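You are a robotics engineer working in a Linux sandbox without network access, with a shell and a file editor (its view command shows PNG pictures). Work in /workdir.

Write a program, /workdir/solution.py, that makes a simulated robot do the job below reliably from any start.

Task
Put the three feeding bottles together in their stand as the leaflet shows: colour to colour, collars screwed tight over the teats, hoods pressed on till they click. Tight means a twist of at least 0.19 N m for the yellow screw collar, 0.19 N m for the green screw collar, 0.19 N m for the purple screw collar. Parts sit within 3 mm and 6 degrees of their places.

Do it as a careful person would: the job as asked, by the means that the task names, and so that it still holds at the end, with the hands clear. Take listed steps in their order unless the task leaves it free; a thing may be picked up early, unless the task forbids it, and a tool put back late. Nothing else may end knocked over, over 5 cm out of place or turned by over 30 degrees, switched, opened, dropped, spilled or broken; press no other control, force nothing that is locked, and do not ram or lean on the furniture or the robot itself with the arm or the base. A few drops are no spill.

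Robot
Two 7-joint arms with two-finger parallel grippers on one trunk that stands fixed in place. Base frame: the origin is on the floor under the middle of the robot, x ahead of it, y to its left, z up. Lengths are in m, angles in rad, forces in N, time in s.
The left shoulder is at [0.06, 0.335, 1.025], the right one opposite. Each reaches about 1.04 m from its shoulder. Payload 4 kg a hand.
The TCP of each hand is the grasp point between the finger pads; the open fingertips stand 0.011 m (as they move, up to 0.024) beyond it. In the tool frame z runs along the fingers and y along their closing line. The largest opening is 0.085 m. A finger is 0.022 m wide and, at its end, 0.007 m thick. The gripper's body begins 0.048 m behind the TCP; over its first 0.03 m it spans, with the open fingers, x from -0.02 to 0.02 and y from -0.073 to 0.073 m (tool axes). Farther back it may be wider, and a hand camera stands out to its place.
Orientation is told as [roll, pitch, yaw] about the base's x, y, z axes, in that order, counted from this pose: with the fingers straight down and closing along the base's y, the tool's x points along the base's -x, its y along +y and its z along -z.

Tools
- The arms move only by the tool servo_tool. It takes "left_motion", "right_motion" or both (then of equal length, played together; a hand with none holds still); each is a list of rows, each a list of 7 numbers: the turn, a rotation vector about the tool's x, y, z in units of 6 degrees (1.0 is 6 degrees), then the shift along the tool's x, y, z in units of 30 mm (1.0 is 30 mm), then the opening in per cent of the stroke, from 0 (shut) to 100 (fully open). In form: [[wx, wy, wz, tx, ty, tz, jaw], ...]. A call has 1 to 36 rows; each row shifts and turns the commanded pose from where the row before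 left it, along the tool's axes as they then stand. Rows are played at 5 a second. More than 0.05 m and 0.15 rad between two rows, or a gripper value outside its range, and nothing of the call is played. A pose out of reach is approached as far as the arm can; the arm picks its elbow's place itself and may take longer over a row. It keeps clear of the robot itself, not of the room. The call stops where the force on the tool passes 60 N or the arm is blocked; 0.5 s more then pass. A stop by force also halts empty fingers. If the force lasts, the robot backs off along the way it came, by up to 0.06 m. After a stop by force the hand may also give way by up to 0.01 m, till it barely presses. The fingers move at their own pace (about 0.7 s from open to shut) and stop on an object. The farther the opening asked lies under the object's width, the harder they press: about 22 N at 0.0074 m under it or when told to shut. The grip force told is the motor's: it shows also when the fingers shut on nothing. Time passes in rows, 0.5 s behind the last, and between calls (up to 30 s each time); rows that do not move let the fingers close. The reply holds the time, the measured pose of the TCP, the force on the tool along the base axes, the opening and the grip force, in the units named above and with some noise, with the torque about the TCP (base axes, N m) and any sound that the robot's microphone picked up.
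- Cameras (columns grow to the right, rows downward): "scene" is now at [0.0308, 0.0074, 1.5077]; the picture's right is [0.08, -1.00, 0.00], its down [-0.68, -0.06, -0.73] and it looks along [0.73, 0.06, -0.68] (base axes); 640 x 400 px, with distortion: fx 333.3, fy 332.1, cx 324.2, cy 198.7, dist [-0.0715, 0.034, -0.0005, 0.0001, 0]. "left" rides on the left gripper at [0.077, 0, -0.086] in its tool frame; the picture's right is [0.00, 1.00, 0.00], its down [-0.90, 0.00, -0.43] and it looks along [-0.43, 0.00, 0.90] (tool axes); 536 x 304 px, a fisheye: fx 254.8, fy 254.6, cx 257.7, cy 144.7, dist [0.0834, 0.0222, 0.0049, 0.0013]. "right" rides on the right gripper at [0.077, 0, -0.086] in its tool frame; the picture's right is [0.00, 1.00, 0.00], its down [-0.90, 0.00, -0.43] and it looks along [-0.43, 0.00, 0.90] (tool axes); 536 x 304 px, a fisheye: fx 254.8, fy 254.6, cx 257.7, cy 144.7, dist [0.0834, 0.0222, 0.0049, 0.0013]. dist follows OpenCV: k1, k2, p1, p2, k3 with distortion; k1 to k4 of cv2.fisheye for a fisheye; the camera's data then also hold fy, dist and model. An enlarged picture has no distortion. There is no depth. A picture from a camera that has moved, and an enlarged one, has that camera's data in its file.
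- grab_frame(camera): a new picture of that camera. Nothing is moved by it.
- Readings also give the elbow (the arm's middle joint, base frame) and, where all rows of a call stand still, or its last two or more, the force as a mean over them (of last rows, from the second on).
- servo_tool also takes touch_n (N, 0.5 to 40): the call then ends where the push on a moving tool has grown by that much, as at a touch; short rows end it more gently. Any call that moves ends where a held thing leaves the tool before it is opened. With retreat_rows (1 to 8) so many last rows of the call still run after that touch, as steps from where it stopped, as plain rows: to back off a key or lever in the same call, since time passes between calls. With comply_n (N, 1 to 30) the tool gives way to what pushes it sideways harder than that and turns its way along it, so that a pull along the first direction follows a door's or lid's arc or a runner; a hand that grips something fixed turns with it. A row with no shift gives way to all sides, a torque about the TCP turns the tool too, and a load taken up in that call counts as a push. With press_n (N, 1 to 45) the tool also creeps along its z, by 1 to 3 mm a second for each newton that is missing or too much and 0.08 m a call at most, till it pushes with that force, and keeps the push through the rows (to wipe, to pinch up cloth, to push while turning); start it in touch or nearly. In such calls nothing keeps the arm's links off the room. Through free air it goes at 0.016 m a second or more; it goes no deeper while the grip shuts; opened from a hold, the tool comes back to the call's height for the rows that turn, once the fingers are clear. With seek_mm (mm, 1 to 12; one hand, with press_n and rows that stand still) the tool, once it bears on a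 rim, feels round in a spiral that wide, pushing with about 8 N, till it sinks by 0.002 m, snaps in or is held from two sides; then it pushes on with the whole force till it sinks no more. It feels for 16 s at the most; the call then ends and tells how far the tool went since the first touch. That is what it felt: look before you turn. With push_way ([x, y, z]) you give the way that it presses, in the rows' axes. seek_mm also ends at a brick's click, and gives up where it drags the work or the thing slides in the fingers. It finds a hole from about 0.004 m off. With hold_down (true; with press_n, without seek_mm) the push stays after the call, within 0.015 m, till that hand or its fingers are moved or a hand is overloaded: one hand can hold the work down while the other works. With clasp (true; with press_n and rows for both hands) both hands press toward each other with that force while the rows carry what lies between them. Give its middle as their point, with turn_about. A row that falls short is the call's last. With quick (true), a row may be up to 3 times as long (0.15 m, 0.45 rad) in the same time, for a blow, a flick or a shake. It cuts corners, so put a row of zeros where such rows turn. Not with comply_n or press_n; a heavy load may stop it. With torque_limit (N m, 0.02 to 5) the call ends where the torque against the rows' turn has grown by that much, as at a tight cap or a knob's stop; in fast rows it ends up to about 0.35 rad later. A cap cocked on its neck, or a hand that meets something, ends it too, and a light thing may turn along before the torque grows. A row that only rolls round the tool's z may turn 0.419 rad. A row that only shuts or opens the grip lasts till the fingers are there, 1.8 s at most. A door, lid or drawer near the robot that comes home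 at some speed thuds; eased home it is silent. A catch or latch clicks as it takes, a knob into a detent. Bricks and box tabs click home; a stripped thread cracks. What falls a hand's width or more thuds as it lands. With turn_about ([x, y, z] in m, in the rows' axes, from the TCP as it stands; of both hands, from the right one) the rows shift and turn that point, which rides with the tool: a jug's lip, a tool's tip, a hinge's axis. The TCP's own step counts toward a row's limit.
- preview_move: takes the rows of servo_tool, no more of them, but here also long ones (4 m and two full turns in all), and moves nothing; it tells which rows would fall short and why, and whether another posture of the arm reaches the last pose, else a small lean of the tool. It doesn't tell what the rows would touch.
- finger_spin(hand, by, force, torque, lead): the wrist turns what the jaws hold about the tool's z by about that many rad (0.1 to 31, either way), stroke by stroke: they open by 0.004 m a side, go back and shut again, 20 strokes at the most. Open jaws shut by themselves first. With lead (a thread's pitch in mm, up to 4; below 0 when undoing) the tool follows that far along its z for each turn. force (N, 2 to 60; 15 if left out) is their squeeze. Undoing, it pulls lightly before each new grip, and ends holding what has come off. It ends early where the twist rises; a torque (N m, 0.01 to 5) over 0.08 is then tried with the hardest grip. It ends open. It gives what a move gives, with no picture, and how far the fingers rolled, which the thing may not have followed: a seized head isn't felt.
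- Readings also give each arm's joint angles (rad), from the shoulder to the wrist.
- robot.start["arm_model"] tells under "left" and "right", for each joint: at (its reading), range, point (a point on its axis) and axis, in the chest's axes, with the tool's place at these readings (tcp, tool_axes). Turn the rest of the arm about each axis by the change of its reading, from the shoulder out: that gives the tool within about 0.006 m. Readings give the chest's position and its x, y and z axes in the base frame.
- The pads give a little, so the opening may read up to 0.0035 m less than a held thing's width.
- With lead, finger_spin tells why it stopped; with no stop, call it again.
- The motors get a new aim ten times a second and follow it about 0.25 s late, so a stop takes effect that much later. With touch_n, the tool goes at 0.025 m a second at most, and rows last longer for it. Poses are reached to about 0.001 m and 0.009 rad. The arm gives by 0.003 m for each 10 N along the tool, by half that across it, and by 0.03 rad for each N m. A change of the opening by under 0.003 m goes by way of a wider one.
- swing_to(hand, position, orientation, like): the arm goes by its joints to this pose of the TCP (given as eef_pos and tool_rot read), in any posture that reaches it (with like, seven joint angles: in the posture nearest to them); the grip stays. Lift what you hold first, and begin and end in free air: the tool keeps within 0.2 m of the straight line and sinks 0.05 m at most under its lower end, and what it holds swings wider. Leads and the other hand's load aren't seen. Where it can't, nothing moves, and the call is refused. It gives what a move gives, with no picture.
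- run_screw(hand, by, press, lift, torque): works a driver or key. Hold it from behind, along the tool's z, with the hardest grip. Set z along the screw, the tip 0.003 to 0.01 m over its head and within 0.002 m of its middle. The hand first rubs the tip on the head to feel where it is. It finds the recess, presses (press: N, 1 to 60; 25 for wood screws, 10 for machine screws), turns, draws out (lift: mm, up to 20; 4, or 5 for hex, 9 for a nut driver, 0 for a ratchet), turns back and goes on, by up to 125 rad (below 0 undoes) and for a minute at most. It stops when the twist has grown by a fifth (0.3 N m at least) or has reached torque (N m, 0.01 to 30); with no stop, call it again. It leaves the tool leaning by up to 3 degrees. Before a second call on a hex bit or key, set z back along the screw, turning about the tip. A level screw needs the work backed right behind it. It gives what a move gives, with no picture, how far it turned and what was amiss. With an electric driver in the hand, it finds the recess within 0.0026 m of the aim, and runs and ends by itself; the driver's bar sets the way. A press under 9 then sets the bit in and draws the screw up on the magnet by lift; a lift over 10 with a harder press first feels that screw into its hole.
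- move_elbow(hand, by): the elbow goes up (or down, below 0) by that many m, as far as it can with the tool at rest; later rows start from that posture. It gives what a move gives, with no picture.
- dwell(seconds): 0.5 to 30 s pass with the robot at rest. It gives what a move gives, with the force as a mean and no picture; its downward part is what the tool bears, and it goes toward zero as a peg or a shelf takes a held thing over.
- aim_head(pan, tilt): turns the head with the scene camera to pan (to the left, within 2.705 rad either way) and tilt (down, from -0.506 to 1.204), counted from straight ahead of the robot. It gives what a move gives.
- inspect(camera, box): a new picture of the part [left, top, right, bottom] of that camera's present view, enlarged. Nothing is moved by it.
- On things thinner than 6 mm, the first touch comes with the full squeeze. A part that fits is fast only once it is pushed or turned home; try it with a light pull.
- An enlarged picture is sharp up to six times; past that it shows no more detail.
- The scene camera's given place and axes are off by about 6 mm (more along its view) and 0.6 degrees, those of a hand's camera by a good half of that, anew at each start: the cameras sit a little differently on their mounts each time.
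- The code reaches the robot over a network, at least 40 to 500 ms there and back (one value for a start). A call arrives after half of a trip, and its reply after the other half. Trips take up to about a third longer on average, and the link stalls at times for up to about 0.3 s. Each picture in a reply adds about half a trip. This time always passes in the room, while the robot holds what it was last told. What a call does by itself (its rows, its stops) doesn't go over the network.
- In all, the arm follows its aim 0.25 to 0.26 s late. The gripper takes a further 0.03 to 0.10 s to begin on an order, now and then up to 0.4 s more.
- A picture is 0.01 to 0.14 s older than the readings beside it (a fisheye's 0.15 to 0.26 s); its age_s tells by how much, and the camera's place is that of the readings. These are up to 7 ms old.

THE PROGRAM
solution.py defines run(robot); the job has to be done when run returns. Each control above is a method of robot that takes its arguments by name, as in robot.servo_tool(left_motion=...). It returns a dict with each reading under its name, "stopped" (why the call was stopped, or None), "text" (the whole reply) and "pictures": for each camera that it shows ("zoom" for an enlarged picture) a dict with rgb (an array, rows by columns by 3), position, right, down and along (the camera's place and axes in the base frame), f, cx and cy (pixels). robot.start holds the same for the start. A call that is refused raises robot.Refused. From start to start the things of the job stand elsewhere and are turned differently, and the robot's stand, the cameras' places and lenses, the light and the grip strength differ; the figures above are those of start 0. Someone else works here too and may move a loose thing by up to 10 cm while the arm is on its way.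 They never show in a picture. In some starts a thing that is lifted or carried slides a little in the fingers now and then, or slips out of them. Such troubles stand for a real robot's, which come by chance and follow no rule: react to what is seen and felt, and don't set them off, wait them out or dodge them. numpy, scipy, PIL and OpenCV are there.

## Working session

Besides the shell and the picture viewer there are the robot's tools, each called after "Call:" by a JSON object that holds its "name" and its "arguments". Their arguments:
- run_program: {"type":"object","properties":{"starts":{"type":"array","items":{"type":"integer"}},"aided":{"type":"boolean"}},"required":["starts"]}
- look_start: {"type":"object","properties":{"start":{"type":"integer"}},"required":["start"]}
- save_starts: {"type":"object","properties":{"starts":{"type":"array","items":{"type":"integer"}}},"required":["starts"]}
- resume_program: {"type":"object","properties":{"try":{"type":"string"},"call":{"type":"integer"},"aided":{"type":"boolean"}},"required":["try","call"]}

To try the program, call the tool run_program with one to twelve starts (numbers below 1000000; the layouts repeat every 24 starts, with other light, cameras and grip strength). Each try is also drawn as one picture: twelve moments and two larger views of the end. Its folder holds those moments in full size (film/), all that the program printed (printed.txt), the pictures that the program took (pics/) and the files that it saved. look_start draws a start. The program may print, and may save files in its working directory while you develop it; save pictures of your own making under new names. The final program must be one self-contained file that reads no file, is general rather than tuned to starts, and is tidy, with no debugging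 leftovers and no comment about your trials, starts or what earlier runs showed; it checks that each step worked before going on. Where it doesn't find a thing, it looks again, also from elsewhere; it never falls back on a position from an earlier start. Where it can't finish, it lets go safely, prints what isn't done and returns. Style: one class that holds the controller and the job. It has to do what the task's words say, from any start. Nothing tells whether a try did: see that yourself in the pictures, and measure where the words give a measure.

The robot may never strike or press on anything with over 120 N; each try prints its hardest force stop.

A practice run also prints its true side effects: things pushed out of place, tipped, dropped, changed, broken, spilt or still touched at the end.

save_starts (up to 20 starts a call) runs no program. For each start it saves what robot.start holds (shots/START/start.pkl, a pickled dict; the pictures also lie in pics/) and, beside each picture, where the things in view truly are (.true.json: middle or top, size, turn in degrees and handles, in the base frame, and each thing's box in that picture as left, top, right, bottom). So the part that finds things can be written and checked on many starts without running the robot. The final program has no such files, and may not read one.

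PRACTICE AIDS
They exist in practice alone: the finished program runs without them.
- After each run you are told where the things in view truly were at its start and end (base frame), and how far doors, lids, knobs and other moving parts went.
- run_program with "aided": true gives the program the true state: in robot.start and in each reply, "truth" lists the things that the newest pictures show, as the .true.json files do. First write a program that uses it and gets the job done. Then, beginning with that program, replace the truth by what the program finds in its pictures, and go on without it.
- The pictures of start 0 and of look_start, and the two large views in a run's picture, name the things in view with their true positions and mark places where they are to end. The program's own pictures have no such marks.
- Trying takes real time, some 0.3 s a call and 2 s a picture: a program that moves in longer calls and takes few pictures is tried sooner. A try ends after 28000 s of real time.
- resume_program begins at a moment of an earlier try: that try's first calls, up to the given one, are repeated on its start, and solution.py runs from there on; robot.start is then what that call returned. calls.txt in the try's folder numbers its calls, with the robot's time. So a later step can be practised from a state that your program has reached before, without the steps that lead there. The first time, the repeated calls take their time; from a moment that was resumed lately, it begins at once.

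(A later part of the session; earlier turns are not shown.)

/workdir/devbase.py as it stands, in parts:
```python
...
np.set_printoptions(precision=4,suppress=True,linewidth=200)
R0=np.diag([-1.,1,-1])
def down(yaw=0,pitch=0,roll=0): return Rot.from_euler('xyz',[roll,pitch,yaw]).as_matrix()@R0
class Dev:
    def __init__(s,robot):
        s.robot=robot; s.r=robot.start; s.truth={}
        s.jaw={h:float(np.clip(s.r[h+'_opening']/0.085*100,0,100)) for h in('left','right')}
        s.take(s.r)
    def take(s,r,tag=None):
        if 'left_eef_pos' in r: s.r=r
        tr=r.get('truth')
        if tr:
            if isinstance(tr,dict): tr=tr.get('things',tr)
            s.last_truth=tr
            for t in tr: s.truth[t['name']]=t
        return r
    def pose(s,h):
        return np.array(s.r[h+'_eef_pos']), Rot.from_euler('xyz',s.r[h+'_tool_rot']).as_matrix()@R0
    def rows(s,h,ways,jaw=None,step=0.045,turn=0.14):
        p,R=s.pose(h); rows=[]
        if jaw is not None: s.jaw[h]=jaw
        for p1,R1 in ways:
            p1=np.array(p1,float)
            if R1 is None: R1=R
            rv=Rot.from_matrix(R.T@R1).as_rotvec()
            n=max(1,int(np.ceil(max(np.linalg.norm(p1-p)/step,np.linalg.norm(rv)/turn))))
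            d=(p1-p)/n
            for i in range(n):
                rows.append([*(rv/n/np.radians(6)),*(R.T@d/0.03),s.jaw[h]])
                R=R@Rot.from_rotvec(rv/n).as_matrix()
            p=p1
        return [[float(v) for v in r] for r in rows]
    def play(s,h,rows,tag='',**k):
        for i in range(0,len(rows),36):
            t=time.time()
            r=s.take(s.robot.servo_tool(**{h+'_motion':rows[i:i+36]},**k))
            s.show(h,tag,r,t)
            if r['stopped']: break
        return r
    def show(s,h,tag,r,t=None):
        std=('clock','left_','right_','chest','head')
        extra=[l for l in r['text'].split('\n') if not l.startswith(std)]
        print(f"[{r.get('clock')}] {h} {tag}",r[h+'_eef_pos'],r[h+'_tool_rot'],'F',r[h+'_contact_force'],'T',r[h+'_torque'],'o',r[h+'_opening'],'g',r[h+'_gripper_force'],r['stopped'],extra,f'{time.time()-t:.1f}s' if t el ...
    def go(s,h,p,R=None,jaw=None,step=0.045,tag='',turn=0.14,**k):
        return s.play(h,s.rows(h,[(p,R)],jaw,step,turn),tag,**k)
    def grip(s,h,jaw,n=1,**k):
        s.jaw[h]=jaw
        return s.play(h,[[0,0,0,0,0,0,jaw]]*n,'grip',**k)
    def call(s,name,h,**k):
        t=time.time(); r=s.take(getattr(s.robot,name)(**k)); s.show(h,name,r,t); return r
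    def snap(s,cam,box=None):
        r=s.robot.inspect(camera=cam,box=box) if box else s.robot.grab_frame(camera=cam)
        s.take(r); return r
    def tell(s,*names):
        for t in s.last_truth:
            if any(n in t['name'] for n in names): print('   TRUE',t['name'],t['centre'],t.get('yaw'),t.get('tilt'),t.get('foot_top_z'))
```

View /workdir/view/b.png

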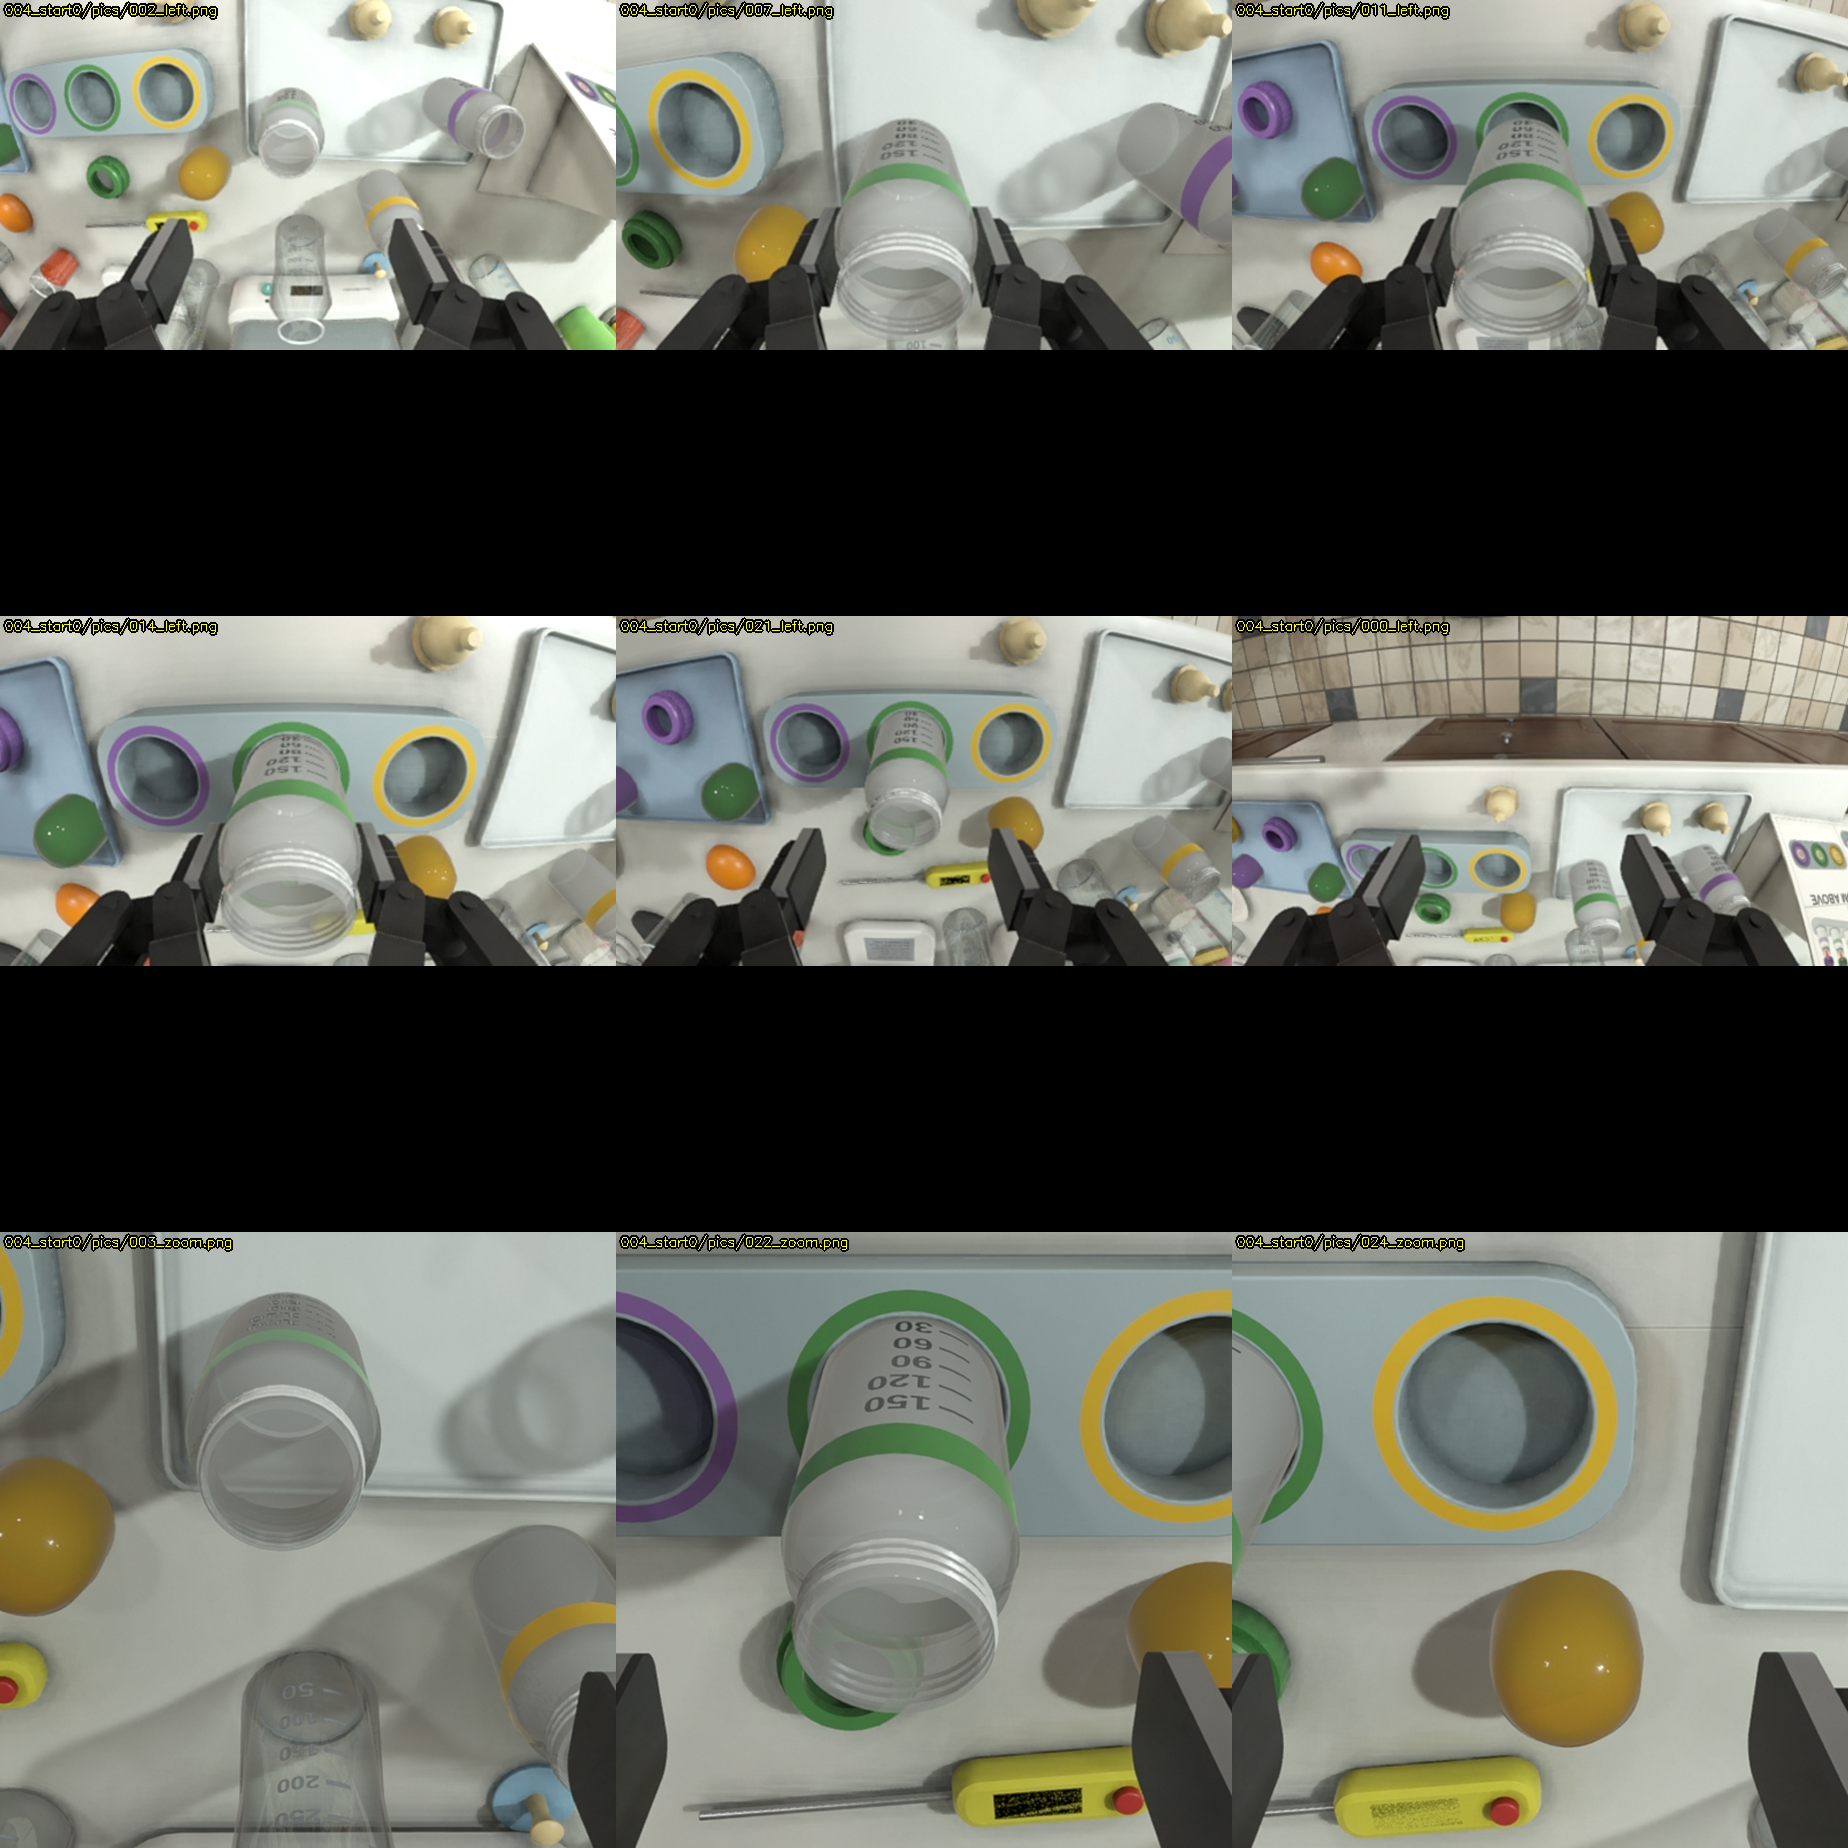

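View /workdir/runs/004_start0/film.png

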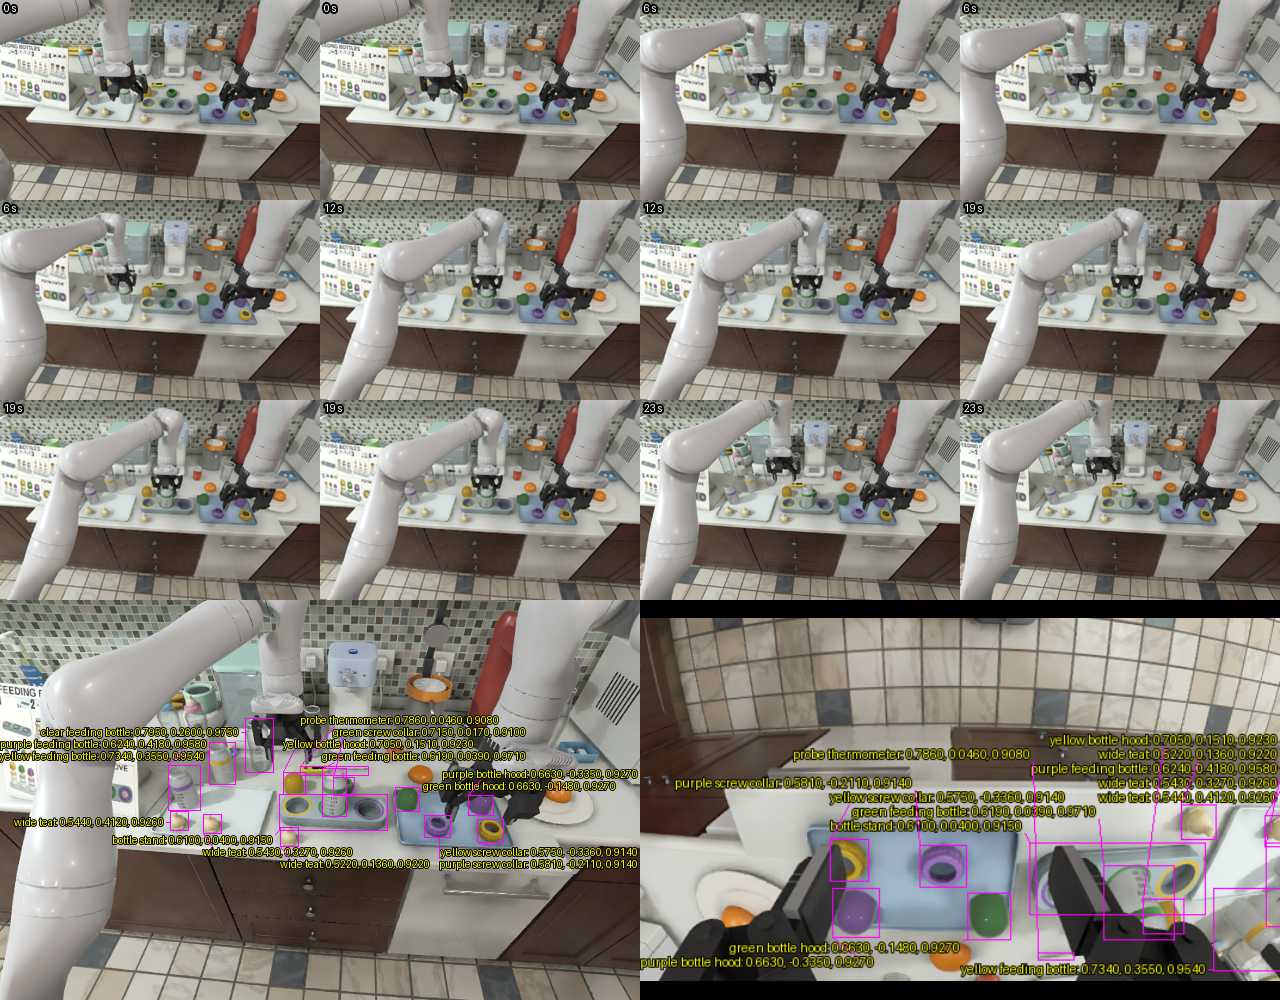

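```bash
cd /workdir; python3 - <<'E'
s=open('devbase.py').read()
s=s.replace("        s.take(s.r)\n","        s.take(s.r)\n        s.cmd={h:s.pose(h) for h in('left','right')}\n")
s=s.replace("p,R=s.pose(h); rows=[]","p,R=s.cmd[h]; rows=[]")
s=s.replace("            p=p1\n","            p=p1\n        s.cmd[h]=(p,R)\n")
s=s.replace("            if r['stopped']: break\n","            if r['stopped'] or 'press_n' in k or 'comply_n' in k: s.cmd[h]=s.pose(h)\n            if r['stopped']: break\n")
s=s.replace("""extra=[l for l in r['text'].split('\\n') if not l.startswith(std)]""","""extra=[l for l in r['text'].split('\\n') if not l.startswith(std) and 'joints allow' not in l and l!=r['stopped']]""")
s=s.replace("""r[h+'_gripper_force'],r['stopped']""","""r[h+'_gripper_force'],'j7',r[h+'_joint angles'][6],r['stopped'] or ''""")
s=s.replace("s.show(h,name,r,t); return r","s.show(h,name,r,t)\n        if name!='dwell': s.cmd[h]=s.pose(h)\n        return r")
s+='''    def fine(s,h,p,R=None,n=3,off=np.zeros(3)):
        s.go(h,p,R,tag='fine0')
        R=s.cmd[h][1]
        for i in range(n):
            q,Q=s.pose(h); e=(np.array(p)+R@off)-(q+Q@off)
            if np.linalg.norm(e)<0.0004: break
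            s.go(h,s.cmd[h][0]+e,tag='fine')
    def find(s,name,near):
        return min([np.array(t['centre']) for t in s.last_truth if name in t['name']],key=lambda c:np.linalg.norm(c[:2]-np.array(near[:2])))
'''
open('devbase.py','w').write(s)
E
cat > exp2.py <<'E'
def run(robot):
    d=Dev(robot); L='left'; R='right'
    T=dict(d.truth)
    b=np.array(T['green feeding bottle']['centre']); Y=down(0.3)
    d.go(L,[b[0],b[1],1.08],Y,tag='over')
    for i in range(3): d.call('dwell',L,seconds=0.5)
    d.fine(L,[b[0],b[1],0.987],Y)
    d.grip(L,0)
    d.go(L,[b[0],b[1],1.04],Y,tag='up')
    d.fine(L,[0.61,0.04,1.02],Y,off=np.array([0,0,0.083]))
    d.snap(L); d.tell('green feeding')
    p=d.cmd[L][0]
    d.go(L,[p[0],p[1],0.97],Y,tag='in',touch_n=6,step=0.02)
    d.snap(L); d.tell('green feeding','stand')
    p=d.cmd[L][0]
    d.go(L,p,down(0.9),tag='twist',torque_limit=0.3,turn=0.05)
    d.snap(L); d.tell('green feeding','stand')
    d.play(L,[[0,0,0,0,0,0,0]]*8,'press',press_n=20)
    d.snap(L); d.tell('green feeding','stand')
    d.go(L,d.cmd[L][0],down(0.3),tag='twist',torque_limit=0.3,turn=0.05)
    d.snap(L); d.tell('green feeding','stand')
    d.grip(L,85)
    d.go(L,[0.61,0.04,1.08],Y,tag='up')
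    d.snap(L); d.tell('green feeding','stand')
    d.snap(L,[170,60,350,240])
    t=np.array([0.543,0.327,0.926])
    d.go(L,[t[0],t[1],1.08],Y,tag='up')
    d.go(L,[t[0],t[1],0.98],Y,tag='up')
    d.snap(L,[170,60,350,240])
    d.fine(L,[t[0],t[1],0.935],Y)
    d.grip(L,0)
    d.go(L,[t[0],t[1],1.07],Y,tag='up')
    d.snap(L); d.tell('teat')
    d.fine(L,[0.61,0.04,1.06],Y)
    d.snap(L); d.tell('teat','green feed')
    p=d.cmd[L][0]
    d.go(L,[p[0],p[1],1.03],Y,tag='in',touch_n=3,step=0.01)
    d.snap(L); d.tell('teat','green feed')
    d.grip(L,85)
    d.go(L,[0.61,0.04,1.08],Y,tag='up')
    d.snap(L,[170,60,350,240]); d.tell('teat','green feed')
E
cat devbase.py exp2.py > solution.py
```

```text
(no output)
```

Call:
{"name": "run_program", "arguments": {"starts": [0], "aided": true}}

```text
start 0: the program ran to its end; ended at 60 s after 47 calls; force stops 0; side effects: none; picture: runs/005_start0/film.png
truly, at the start (base frame, m): bottle stand middle [0.61, 0.04, 0.915], turned -90.0 degrees; yellow feeding bottle middle [0.734, 0.355, 0.954], turned 73.0 degrees; wide teat middle [0.544, 0.412, 0.926], turned 15.0 degrees; green feeding bottle middle [0.64, 0.251, 0.958], turned -92.0 degrees; wide teat middle [0.543, 0.327, 0.926], turned 164.0 degrees; purple feeding bottle middle [0.624, 0.418, 0.958], turned -93.0 degrees; wide teat middle [0.522, 0.136, 0.922], turned -69.0 degrees; yellow screw collar middle [0.575, -0.336, 0.914], turned -89.0 degrees; yellow bottle hood middle [0.705, 0.151, 0.923], turned 87.0 degrees; green screw collar middle [0.715, 0.017, 0.91], turned -174.0 degrees; green bottle hood middle [0.663, -0.148, 0.927], turned -167.0 degrees; purple screw collar middle [0.581, -0.211, 0.914], turned 169.0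 degrees; purple bottle hood middle [0.663, -0.335, 0.927], turned -89.0 degrees; collar tray middle [0.618, -0.249, 0.906], turned -89.0 degrees; bottle tray middle [0.599, 0.338, 0.906], turned -92.0 degrees; clear feeding bottle middle [0.795, 0.26, 0.975], turned -90.0 degrees
truly, at the end (base frame, m): bottle stand middle [0.61, 0.04, 0.915], turned -90.0 degrees; yellow feeding bottle middle [0.734, 0.355, 0.954], turned 73.0 degrees; wide teat middle [0.544, 0.412, 0.926], turned 15.0 degrees; green feeding bottle middle [0.6, 0.32, 0.958], turned -93.0 degrees; wide teat middle [0.609, 0.04, 0.93], turned 164.0 degrees; purple feeding bottle middle [0.623, 0.418, 0.958], turned -93.0 degrees; wide teat middle [0.522, 0.136, 0.922], turned -69.0 degrees; yellow screw collar middle [0.575, -0.336, 0.914], turned -89.0 degrees; yellow bottle hood middle [0.705, 0.151, 0.923], turned 87.0 degrees; green screw collar middle [0.715, 0.017, 0.91], turned -174.0 degrees; green bottle hood middle [0.663, -0.148, 0.927], turned -167.0 degrees; purple screw collar middle [0.581, -0.211, 0.914], turned 169.0 degrees; purple bottle hood middle [0.663, -0.335, 0.927], turned -89.0 degrees; probe thermometer middle [0.786, 0.046, 0.908], turned -84.0 degrees; probe thermometer power button middle [0.777, 0.128, 0.917], slid to -0.0 (shut 0.0, open 0.002); open baby bottle middle [0.875, 0.115, 0.975], turned -90.0 degrees
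truly, parts that move: formula water dispenser amount dial turns from 0 (shut) to 110 (open) degrees: 0 at the start, 0 to 0 on the way, 0 at the end; cutlery unit top drawer slides from 0 (shut) to 400 (open) mm: 0 at the start, 0 to 0 on the way, 0 at the end; probe thermometer power button slides from 0 (shut) to 2 (open) mm: -0 at the start, -0 to -0 on the way, -0 at the end
3] F [1.3, -0.1, -0.6] T [0.0, 0.01, 0.04] o 0.0726 g 0.3 j7 2.611  [] 0.7s
[47.2] left fine [0.5428, 0.3272, 0.9363] [0.003, 0.0, 0.3] F [-0.3, 0.3, 0.2] T [0.01, 0.02, 0.03] o 0.0726 g 0.1 j7 2.616  [] 0.4s
[48.0] left fine [0.5435, 0.326, 0.9344] [0.003, 0.0, 0.3] F [0.0, -0.8, 0.0] T [0.0, -0.01, -0.01] o 0.0726 g 0.0 j7 2.613  [] 0.4s
[49.4] left grip [0.5436, 0.326, 0.9348] [0.002, 0.0, 0.3] F [0.5, 0.0, 2.4] T [0.0, -0.01, -0.03] o 0.0315 g 21.7 j7 2.613  [] 0.8s
[50.6] left up [0.5427, 0.3281, 1.0615] [0.003, 0.0, 0.3] F [0.1, 0.3, -0.8] T [-0.01, 0.01, 0.01] o 0.0315 g 21.7 j7 2.667  [] 0.8s
   TRUE wide teat [0.544, 0.412, 0.926] 15.0 0 [0.904, 0.948]
   TRUE wide teat [0.542, 0.328, 1.053] 164.0 0 [1.03, 1.075]
   TRUE wide teat [0.522, 0.136, 0.922] -69.0 0 [0.9, 0.944]
[52.8] left fine0 [0.6096, 0.0377, 1.05] [0.005, -0.002, 0.3] F [0.2, 0.8, -0.4] T [-0.02, 0.04, 0.01] o 0.0315 g 21.7 j7 2.244  [] 1.3s
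[53.6] left fine [0.6106, 0.0411, 1.0597] [0.004, 0.002, 0.3] F [0.0, 0.0, -0.5] T [0.01, 0.03, 0.01] o 0.0315 g 21.9 j7 2.258  [] 0.5s
[54.4] left fine [0.6106, 0.0402, 1.0611] [0.004, 0.0, 0.3] F [-0.2, 0.3, -0.5] T [-0.01, 0.01, 0.02] o 0.0315 g 21.9 j7 2.258  [] 0.5s
[55.2] left fine [0.6106, 0.0402, 1.0601] [0.004, 0.0, 0.3] F [-0.5, -0.1, 0.4] T [0.01, 0.01, -0.01] o 0.0315 g 21.5 j7 2.257  [] 0.5s
   TRUE wide teat [0.544, 0.412, 0.926] 15.0 0 [0.904, 0.948]
   TRUE green feeding bottle [0.6, 0.32, 0.958] -93.0 0 [0.904, 1.012]
   TRUE wide teat [0.61, 0.04, 1.051] 164.0 0 [1.029, 1.073]
   TRUE wide teat [0.522, 0.136, 0.922] -69.0 0 [0.9, 0.944]
[57.5] left in [0.61, 0.0398, 1.0207] [0.004, 0.0, 0.3] F [0.1, -0.2, 0.0] T [-0.02, 0.02, -0.03] o 0.0315 g 21.9 j7 2.227  [] 1.6s
   TRUE wide teat [0.544, 0.412, 0.926] 15.0 0 [0.904, 0.948]
   TRUE green feeding bottle [0.6, 0.32, 0.958] -93.0 0 [0.904, 1.012]
   TRUE wide teat [0.609, 0.04, 1.012] 164.0 0 [0.99, 1.034]
   TRUE wide teat [0.522, 0.136, 0.922] -69.0 0 [0.9, 0.944]
[58.9] left grip [0.6099, 0.0397, 1.0208] [0.004, 0.0, 0.3] F [-0.5, -0.5, 0.7] T [-0.01, 0.01, -0.01] o 0.072 g 0.1 j7 2.227  [] 0.8s
[59.9] left up [0.6112, 0.039, 1.0691] [0.002, 0.0, 0.3] F [0.6, 0.3, -0.3] T [0.03, 0.03, -0.01] o 0.072 g 0.0 j7 2.267  [] 0.5s
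   TRUE wide teat [0.544, 0.412, 0.926] 15.0 0 [0.904, 0.948]
   TRUE green feeding bottle [0.6, 0.32, 0.958] -93.0 0 [0.904, 1.012]
   TRUE wide teat [0.609, 0.04, 0.93] 164.0 0 [0.908, 0.952]
   TRUE wide teat [0.522, 0.136, 0.922] -69.0 0 [0.9, 0.944]
```

```bash
cd /workdir; R=$(ls -d runs/* | tail -1); cat $R/printed.txt; ls $R/pics/*.png | tr '\n' ' '; tail -3 $R/calls.txt
```

```text
[1.8] left over [0.6387, 0.2527, 1.0797] [-0.004, 0.004, 0.298] F [-1.2, -0.7, -0.2] T [0.01, -0.02, 0.03] o 0.0849 g 0.1 j7 2.594  [] 1.1s
[2.9] left dwell [0.6383, 0.2525, 1.0797] [-0.002, -0.002, 0.297] F [-0.2, -1.1, 0.2] T [0.02, 0.0, -0.01] o 0.0849 g 0.1 j7 2.592  [] 0.7s
[4.0] left dwell [0.6383, 0.2525, 1.0796] [-0.002, -0.002, 0.297] F [0.5, 0.4, -0.1] T [0.0, -0.01, -0.05] o 0.0849 g 0.2 j7 2.592  [] 0.6s
[5.1] left dwell [0.6383, 0.2525, 1.0796] [-0.002, -0.002, 0.297] F [0.0, 1.5, 0.8] T [-0.02, -0.01, 0.0] o 0.0849 g 0.1 j7 2.592  [] 0.6s
[6.3] left fine0 [0.6414, 0.2491, 1.0035] [0.011, -0.023, 0.295] F [5.2, -2.6, 22.6] T [0.7, 0.09, -0.1] o 0.0794 g 0.0 j7 2.548  [] 1.0s
[7.1] left fine [0.6434, 0.2504, 0.9954] [0.01, -0.035, 0.291] F [6.3, -3.7, 31.9] T [0.88, 0.17, -0.18] o 0.0769 g 0.0 j7 2.546  [] 0.7s
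[7.9] left fine [0.6418, 0.2513, 0.9945] [0.021, -0.044, 0.293] F [7.0, -2.1, 42.5] T [1.34, 0.46, -0.23] o 0.0769 g 0.0 j7 2.538  [] 0.6s
[8.7] left fine [0.6404, 0.2509, 0.994] [0.033, -0.049, 0.293] F [5.9, -3.0, 52.7] T [1.76, 0.68, -0.18] o 0.0769 g 0.0 j7 2.529  [] 0.7s
[14.3] left grip [0.6376, 0.255, 0.9907] [0.051, -0.031, 0.302] F [2.6, 1.7, 49.4] T [1.85, 0.97, -0.1] o 0.0721 g 2.3 j7 2.525  [] 4.0s
[15.8] left up [0.6367, 0.2501, 1.0388] [-0.002, -0.002, 0.3] F [-0.1, -0.4, 0.3] T [0.02, -0.01, 0.04] o 0.0121 g 14.0 j7 2.562  [] 1.2s
[17.4] left fine0 [0.6097, 0.0396, 1.0211] [0.004, -0.003, 0.303] F [-0.3, 0.8, -0.3] T [-0.08, 0.03, 0.01] o 0.0002 g 18.0 j7 2.232  [] 0.9s
[18.2] left fine [0.6092, 0.0386, 1.0195] [-0.002, -0.002, 0.3] F [0.2, -0.1, 0.3] T [0.01, -0.03, -0.02] o 0.0002 g 17.5 j7 2.232  [] 0.5s
[19.0] left fine [0.6104, 0.0413, 1.0197] [-0.002, -0.002, 0.3] F [-0.1, -0.1, -0.2] T [0.03, 0.02, 0.0] o 0.0002 g 17.1 j7 2.238  [] 0.4s
[19.8] left fine [0.6095, 0.0398, 1.0198] [0.0, -0.002, 0.3] F [-1.5, 0.4, 0.6] T [0.0, 0.01, 0.0] o 0.0002 g 17.7 j7 2.234  [] 0.4s
   TRUE green feeding bottle [0.6, 0.32, 0.958] -94.0 0 [0.904, 1.012]
[22.5] left in [0.6083, 0.0407, 0.9699] [0.0, -0.002, 0.3] F [-0.5, -0.1, 0.3] T [0.03, -0.01, 0.03] o 0.0002 g 17.3 j7 2.21  [] 1.4s
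   TRUE bottle stand [0.61, 0.04, 0.915] -90.0 0 [0.9, 0.93]
   TRUE green feeding bottle [0.6, 0.32, 0.958] -94.0 0 [0.904, 1.012]
[25.9] left twist [0.6095, 0.0401, 0.9704] [0.001, -0.002, 0.901] F [0.3, 0.4, 0.1] T [0.0, -0.03, 0.0] o 0.0002 g 18.0 j7 1.656  [] 1.9s
   TRUE bottle stand [0.61, 0.04, 0.915] -90.0 0 [0.9, 0.93]
   TRUE green feeding bottle [0.6, 0.32, 0.958] -94.0 0 [0.904, 1.012]
[28.2] left press [0.61, 0.0398, 0.9316] [-0.004, -0.002, 0.899] F [-2.9, 1.9, 11.8] T [0.06, 0.09, 0.01] o 0.0002 g 12.1 j7 1.646  [] 1.8s
   TRUE bottle stand [0.61, 0.04, 0.915] -90.0 0 [0.9, 0.93]
   TRUE green feeding bottle [0.6, 0.32, 0.958] -94.0 0 [0.904, 1.012]
[31.5] left twist [0.6108, 0.0381, 0.9318] [-0.005, 0.0, 0.302] F [0.4, -2.4, 11.9] T [-0.06, 0.01, 0.07] o 0.0002 g 12.4 j7 2.19  [] 2.4s
   TRUE bottle stand [0.61, 0.04, 0.915] -90.0 0 [0.9, 0.93]
   TRUE green feeding bottle [0.6, 0.32, 0.958] -94.0 0 [0.904, 1.012]
[37.7] left grip [0.6111, 0.0376, 0.9359] [-0.008, -0.002, 0.304] F [-1.3, 0.9, 6.3] T [0.03, 0.07, -0.02] o 0.0777 g 1.8 j7 2.19  [] 3.8s
[39.6] left up [0.6116, 0.0408, 1.0708] [0.0, 0.0, 0.302] F [-0.3, -0.2, -0.2] T [-0.01, 0.0, 0.01] o 0.0726 g 0.0 j7 2.269  [] 1.2s
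   TRUE bottle stand [0.61, 0.04, 0.915] -90.0 0 [0.9, 0.93]
   TRUE green feeding bottle [0.6, 0.32, 0.958] -94.0 0 [0.904, 1.012]
[42.7] left up [0.5441, 0.3267, 1.0706] [0.004, 0.0, 0.3] F [0.4, -0.8, -0.2] T [0.0, -0.01, -0.03] o 0.0726 g 0.1 j7 2.674  [] 1.0s
[44.7] left up [0.5454, 0.3265, 0.9724] [0.004, 0.0, 0.3] F [0.0, 0.1, 0.2] T [0.01, 0.03, -0.03] o 0.0726 g 0.0 j7 2.635  [] 0.8s
[45.6] left fine0 [0.5458, 0.3287, 0.9283] [0.002, -0.007, 0.302] F [0.7, 1.9, 4.6] T [-0.09, -0.22, 0.06] o 0.0726 g 0.1 j7 2.613  [] 0.5s
[46.4] left fine [0.5413, 0.3257, 0.9325] [0.003, -0.002, 0.3] F [1.3, -0.1, -0.6] T [0.0, 0.01, 0.04] o 0.0726 g 0.3 j7 2.611  [] 0.7s
[47.2] left fine [0.5428, 0.3272, 0.9363] [0.003, 0.0, 0.3] F [-0.3, 0.3, 0.2] T [0.01, 0.02, 0.03] o 0.0726 g 0.1 j7 2.616  [] 0.4s
[48.0] left fine [0.5435, 0.326, 0.9344] [0.003, 0.0, 0.3] F [0.0, -0.8, 0.0] T [0.0, -0.01, -0.01] o 0.0726 g 0.0 j7 2.613  [] 0.4s
[49.4] left grip [0.5436, 0.326, 0.9348] [0.002, 0.0, 0.3] F [0.5, 0.0, 2.4] T [0.0, -0.01, -0.03] o 0.0315 g 21.7 j7 2.613  [] 0.8s
[50.6] left up [0.5427, 0.3281, 1.0615] [0.003, 0.0, 0.3] F [0.1, 0.3, -0.8] T [-0.01, 0.01, 0.01] o 0.0315 g 21.7 j7 2.667  [] 0.8s
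   TRUE wide teat [0.544, 0.412, 0.926] 15.0 0 [0.904, 0.948]
   TRUE wide teat [0.542, 0.328, 1.053] 164.0 0 [1.03, 1.075]
   TRUE wide teat [0.522, 0.136, 0.922] -69.0 0 [0.9, 0.944]
[52.8] left fine0 [0.6096, 0.0377, 1.05] [0.005, -0.002, 0.3] F [0.2, 0.8, -0.4] T [-0.02, 0.04, 0.01] o 0.0315 g 21.7 j7 2.244  [] 1.3s
[53.6] left fine [0.6106, 0.0411, 1.0597] [0.004, 0.002, 0.3] F [0.0, 0.0, -0.5] T [0.01, 0.03, 0.01] o 0.0315 g 21.9 j7 2.258  [] 0.5s
[54.4] left fine [0.6106, 0.0402, 1.0611] [0.004, 0.0, 0.3] F [-0.2, 0.3, -0.5] T [-0.01, 0.01, 0.02] o 0.0315 g 21.9 j7 2.258  [] 0.5s
[55.2] left fine [0.6106, 0.0402, 1.0601] [0.004, 0.0, 0.3] F [-0.5, -0.1, 0.4] T [0.01, 0.01, -0.01] o 0.0315 g 21.5 j7 2.257  [] 0.5s
   TRUE wide teat [0.544, 0.412, 0.926] 15.0 0 [0.904, 0.948]
   TRUE green feeding bottle [0.6, 0.32, 0.958] -93.0 0 [0.904, 1.012]
   TRUE wide teat [0.61, 0.04, 1.051] 164.0 0 [1.029, 1.073]
   TRUE wide teat [0.522, 0.136, 0.922] -69.0 0 [0.9, 0.944]
[57.5] left in [0.61, 0.0398, 1.0207] [0.004, 0.0, 0.3] F [0.1, -0.2, 0.0] T [-0.02, 0.02, -0.03] o 0.0315 g 21.9 j7 2.227  [] 1.6s
   TRUE wide teat [0.544, 0.412, 0.926] 15.0 0 [0.904, 0.948]
   TRUE green feeding bottle [0.6, 0.32, 0.958] -93.0 0 [0.904, 1.012]
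   TRUE wide teat [0.609, 0.04, 1.012] 164.0 0 [0.99, 1.034]
   TRUE wide teat [0.522, 0.136, 0.922] -69.0 0 [0.9, 0.944]
[58.9] left grip [0.6099, 0.0397, 1.0208] [0.004, 0.0, 0.3] F [-0.5, -0.5, 0.7] T [-0.01, 0.01, -0.01] o 0.072 g 0.1 j7 2.227  [] 0.8s
[59.9] left up [0.6112, 0.039, 1.0691] [0.002, 0.0, 0.3] F [0.6, 0.3, -0.3] T [0.03, 0.03, -0.01] o 0.072 g 0.0 j7 2.267  [] 0.5s
   TRUE wide teat [0.544, 0.412, 0.926] 15.0 0 [0.904, 0.948]
   TRUE green feeding bottle [0.6, 0.32, 0.958] -93.0 0 [0.904, 1.012]
   TRUE wide teat [0.609, 0.04, 0.93] 164.0 0 [0.908, 0.952]
   TRUE wide teat [0.522, 0.136, 0.922] -69.0 0 [0.9, 0.944]
runs/005_start0/pics/000_left.png runs/005_start0/pics/000_right.png runs/005_start0/pics/000_scene.png runs/005_start0/pics/018_left.png runs/005_start0/pics/020_left.png runs/005_start0/pics/023_left.png runs/005_start0/pics/025_left.png runs/005_start0/pics/028_left.png runs/005_start0/pics/032_left.png runs/005_start0/pics/033_zoom.png runs/005_start0/pics/037_zoom.png runs/005_start0/pics/045_left.png runs/005_start0/pics/050_left.png runs/005_start0/pics/053_left.png runs/005_start0/pics/056_zoom.png 45 58.9 s servo_tool
46 59.9 s servo_tool
47 60.0 s inspect
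```

```bash
cd /workdir; python3 - <<'E'
s=open('devbase.py').read()
s=s.replace("R0=np.diag","LOG=open('log.txt','w')\nimport builtins\ndef print(*a,**k): builtins.print(*a,file=LOG,flush=True)\nR0=np.diag")
s=s.replace("f'{time.time()-t:.1f}s' if t else ''","''").replace("r['stopped'] or ''","(r['stopped'] or '')[:90]")
s=s.replace("s.go(h,p,R,tag='fine0')","s.quiet=True; s.go(h,p,R,tag='fine0',**k)").replace("n=3,off=np.zeros(3)):","n=3,off=np.zeros(3),**k):")
s=s.replace("            s.go(h,s.cmd[h][0]+e,tag='fine')\n","            s.go(h,s.cmd[h][0]+e*0.7,tag='fine')\n        s.quiet=False; s.show(h,'fine',s.r)\n")
s=s.replace("        std=(","        if getattr(s,'quiet',False): return\n        std=(")
s=s.replace("    def tell(s,*names):\n        for t in s.last_truth:\n            if any(n in t['name'] for n in names):","    def tell(s,*names,near=None):\n        for t in s.last_truth:\n            if any(n in t['name'] for n in names) and (near is None or np.linalg.norm(np.array(t['centre'][:2])-near[:2])<0.05):")
open('devbase.py','w').write(s)
E
cat > exp3.py <<'E'
def fetch(d,h,name,near,ztcp,Y,zup,jaw=100,hover=0.07):
    b=np.array(near)
    d.go(h,[*d.cmd[h][0][:2],1.10],None,jaw=jaw,tag='up')
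    d.go(h,[b[0],b[1],1.10],Y,tag='over')
    for i in range(3):
        d.go(h,[b[0],b[1],ztcp+hover],Y,tag='hover',touch_n=8)
        d.snap(h,[170,60,350,240]); c=d.find(name,b)
        if np.linalg.norm(c[:2]-b[:2])<0.004: break
        print('MOVED',c); b=c
        d.go(h,[*d.cmd[h][0][:2],1.10],None); d.go(h,[b[0],b[1],1.10],None)
    d.fine(h,[b[0],b[1],ztcp],Y,touch_n=8)
    d.grip(h,0)
    d.go(h,[b[0],b[1],zup],Y,tag='up')
    d.snap(h); c=d.find(name,b); p,R=d.pose(h); off=R.T@(c-p); print('   in hand',off)
    return off
def run(robot):
    d=Dev(robot); L='left'; R='right'
    T=dict(d.truth); Y=down(0.3); H=np.array([0.61,0.04])
    off=fetch(d,L,'green feeding',T['green feeding bottle']['centre'],0.987,Y,1.05)
    d.go(L,[*H,1.05])
    d.fine(L,[*H,1.02],Y,off=off*[1,1,0]+[0,0,0.083])
    d.snap(L); d.tell('green feeding')
    d.play(L,[[0,0,0,0,0,0,0]]*8,'seek',press_n=8,seek_mm=4)
    d.snap(L); d.tell('green feeding','stand')
    d.go(L,d.cmd[L][0],down(0.9),tag='twist',torque_limit=0.3,turn=0.05)
    d.snap(L); d.tell('green feeding','stand')
    d.play(L,[[0,0,0,0,0,0,0]]*8,'press',press_n=15)
    d.go(L,d.cmd[L][0],down(0.3),tag='twist',torque_limit=0.3,turn=0.05)
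    d.snap(L); d.tell('green feeding','stand')
    d.grip(L,85)
    d.go(L,[*H,1.08],Y,tag='up'); d.cmd[L]=d.pose(L)
    d.snap(L,[170,60,350,240]); d.tell('green feeding','stand')
    H=d.find('green feeding',H)[:2]
    off=fetch(d,L,'teat',[0.522,0.136],0.932,Y,1.07,jaw=70)
    d.go(L,[*H,1.07])
    d.fine(L,[*H,1.05],Y,off=off*[1,1,0]+[0,0,0.03])
    d.snap(L); d.tell('teat','green feed',near=H)
    p=d.cmd[L][0]
    d.go(L,[p[0],p[1],1.025],Y,tag='in',touch_n=3,step=0.003)
    d.snap(L); d.tell('teat','green feed',near=H)
    d.grip(L,85)
    d.go(L,[*H,1.09],Y,tag='up')
    d.snap(L,[170,60,350,240]); d.tell('teat','green feed',near=H)
    d.go(L,[0.45,0.3,1.12],Y)
    off=fetch(d,L,'green screw',[0.581,0.0],0.925,Y,1.1) if 0 else None
    c=T['green screw collar']['centre']
    d.go(R,[0.45,-0.1,1.12],down(0.6,-0.0))
    r=robot.preview_move(right_motion=[[0,0,0,-7,4,6,100]]); print(r['text'])
E
cat devbase.py exp3.py > solution.py
```

```text
(no output)
```

Call:
{"name": "run_program", "arguments": {"starts": [0], "aided": true}}

```text
start 0: the program ran to its end; ended at 74 s after 51 calls; force stops 0; side effects: none; picture: runs/006_start0/film.png
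truly, at the start (base frame, m): bottle stand middle [0.61, 0.04, 0.915], turned -90.0 degrees; yellow feeding bottle middle [0.734, 0.355, 0.954], turned 73.0 degrees; wide teat middle [0.544, 0.412, 0.926], turned 15.0 degrees; green feeding bottle middle [0.64, 0.251, 0.958], turned -92.0 degrees; wide teat middle [0.543, 0.327, 0.926], turned 164.0 degrees; purple feeding bottle middle [0.624, 0.418, 0.958], turned -93.0 degrees; wide teat middle [0.522, 0.136, 0.922], turned -69.0 degrees; yellow screw collar middle [0.575, -0.336, 0.914], turned -89.0 degrees; yellow bottle hood middle [0.705, 0.151, 0.923], turned 87.0 degrees; green screw collar middle [0.715, 0.017, 0.91], turned -174.0 degrees; green bottle hood middle [0.663, -0.148, 0.927], turned -167.0 degrees; purple screw collar middle [0.581, -0.211, 0.914], turned 169.0 degrees; purple bottle hood middle [0.663, -0.335, 0.927], turned -89.0 degrees; collar tray middle [0.618, -0.249, 0.906], turned -89.0 degrees; bottle tray middle [0.599, 0.338, 0.906], turned -92.0 degrees; clear feeding bottle middle [0.795, 0.26, 0.975], turned -90.0 degrees
truly, at the end (base frame, m): bottle stand middle [0.607, 0.04, 0.915], turned -90.0 degrees; yellow feeding bottle middle [0.734, 0.355, 0.954], turned 73.0 degrees; wide teat middle [0.544, 0.412, 0.926], turned 15.0 degrees; green feeding bottle middle [0.607, 0.041, 0.962], turned -86.0 degrees; wide teat middle [0.543, 0.327, 0.926], turned 164.0 degrees; purple feeding bottle middle [0.624, 0.418, 0.958], turned -93.0 degrees; wide teat middle [0.606, 0.041, 1.034], turned -69.0 degrees; yellow screw collar middle [0.575, -0.336, 0.914], turned -89.0 degrees; yellow bottle hood middle [0.705, 0.151, 0.923], turned 87.0 degrees; green screw collar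 middle [0.715, 0.017, 0.91], turned -174.0 degrees; green bottle hood middle [0.663, -0.148, 0.927], turned -167.0 degrees; purple screw collar middle [0.581, -0.211, 0.914], turned 169.0 degrees; purple bottle hood middle [0.663, -0.335, 0.927], turned -89.0 degrees; bottle tray middle [0.599, 0.338, 0.906], turned -92.0 degrees; collar tray middle [0.618, -0.249, 0.906], turned -89.0 degrees; clear feeding bottle middle [0.795, 0.26, 0.975], turned -90.0 degrees
truly, parts that move: probe thermometer power button slides from 0 (shut) to 2 (open) mm: -0 at the start, -0 to -0 on the way, -0 at the end; formula water dispenser amount dial turns from 0 (shut) to 110 (open) degrees: 0 at the start, 0 to 0 on the way, 0 at the end
```

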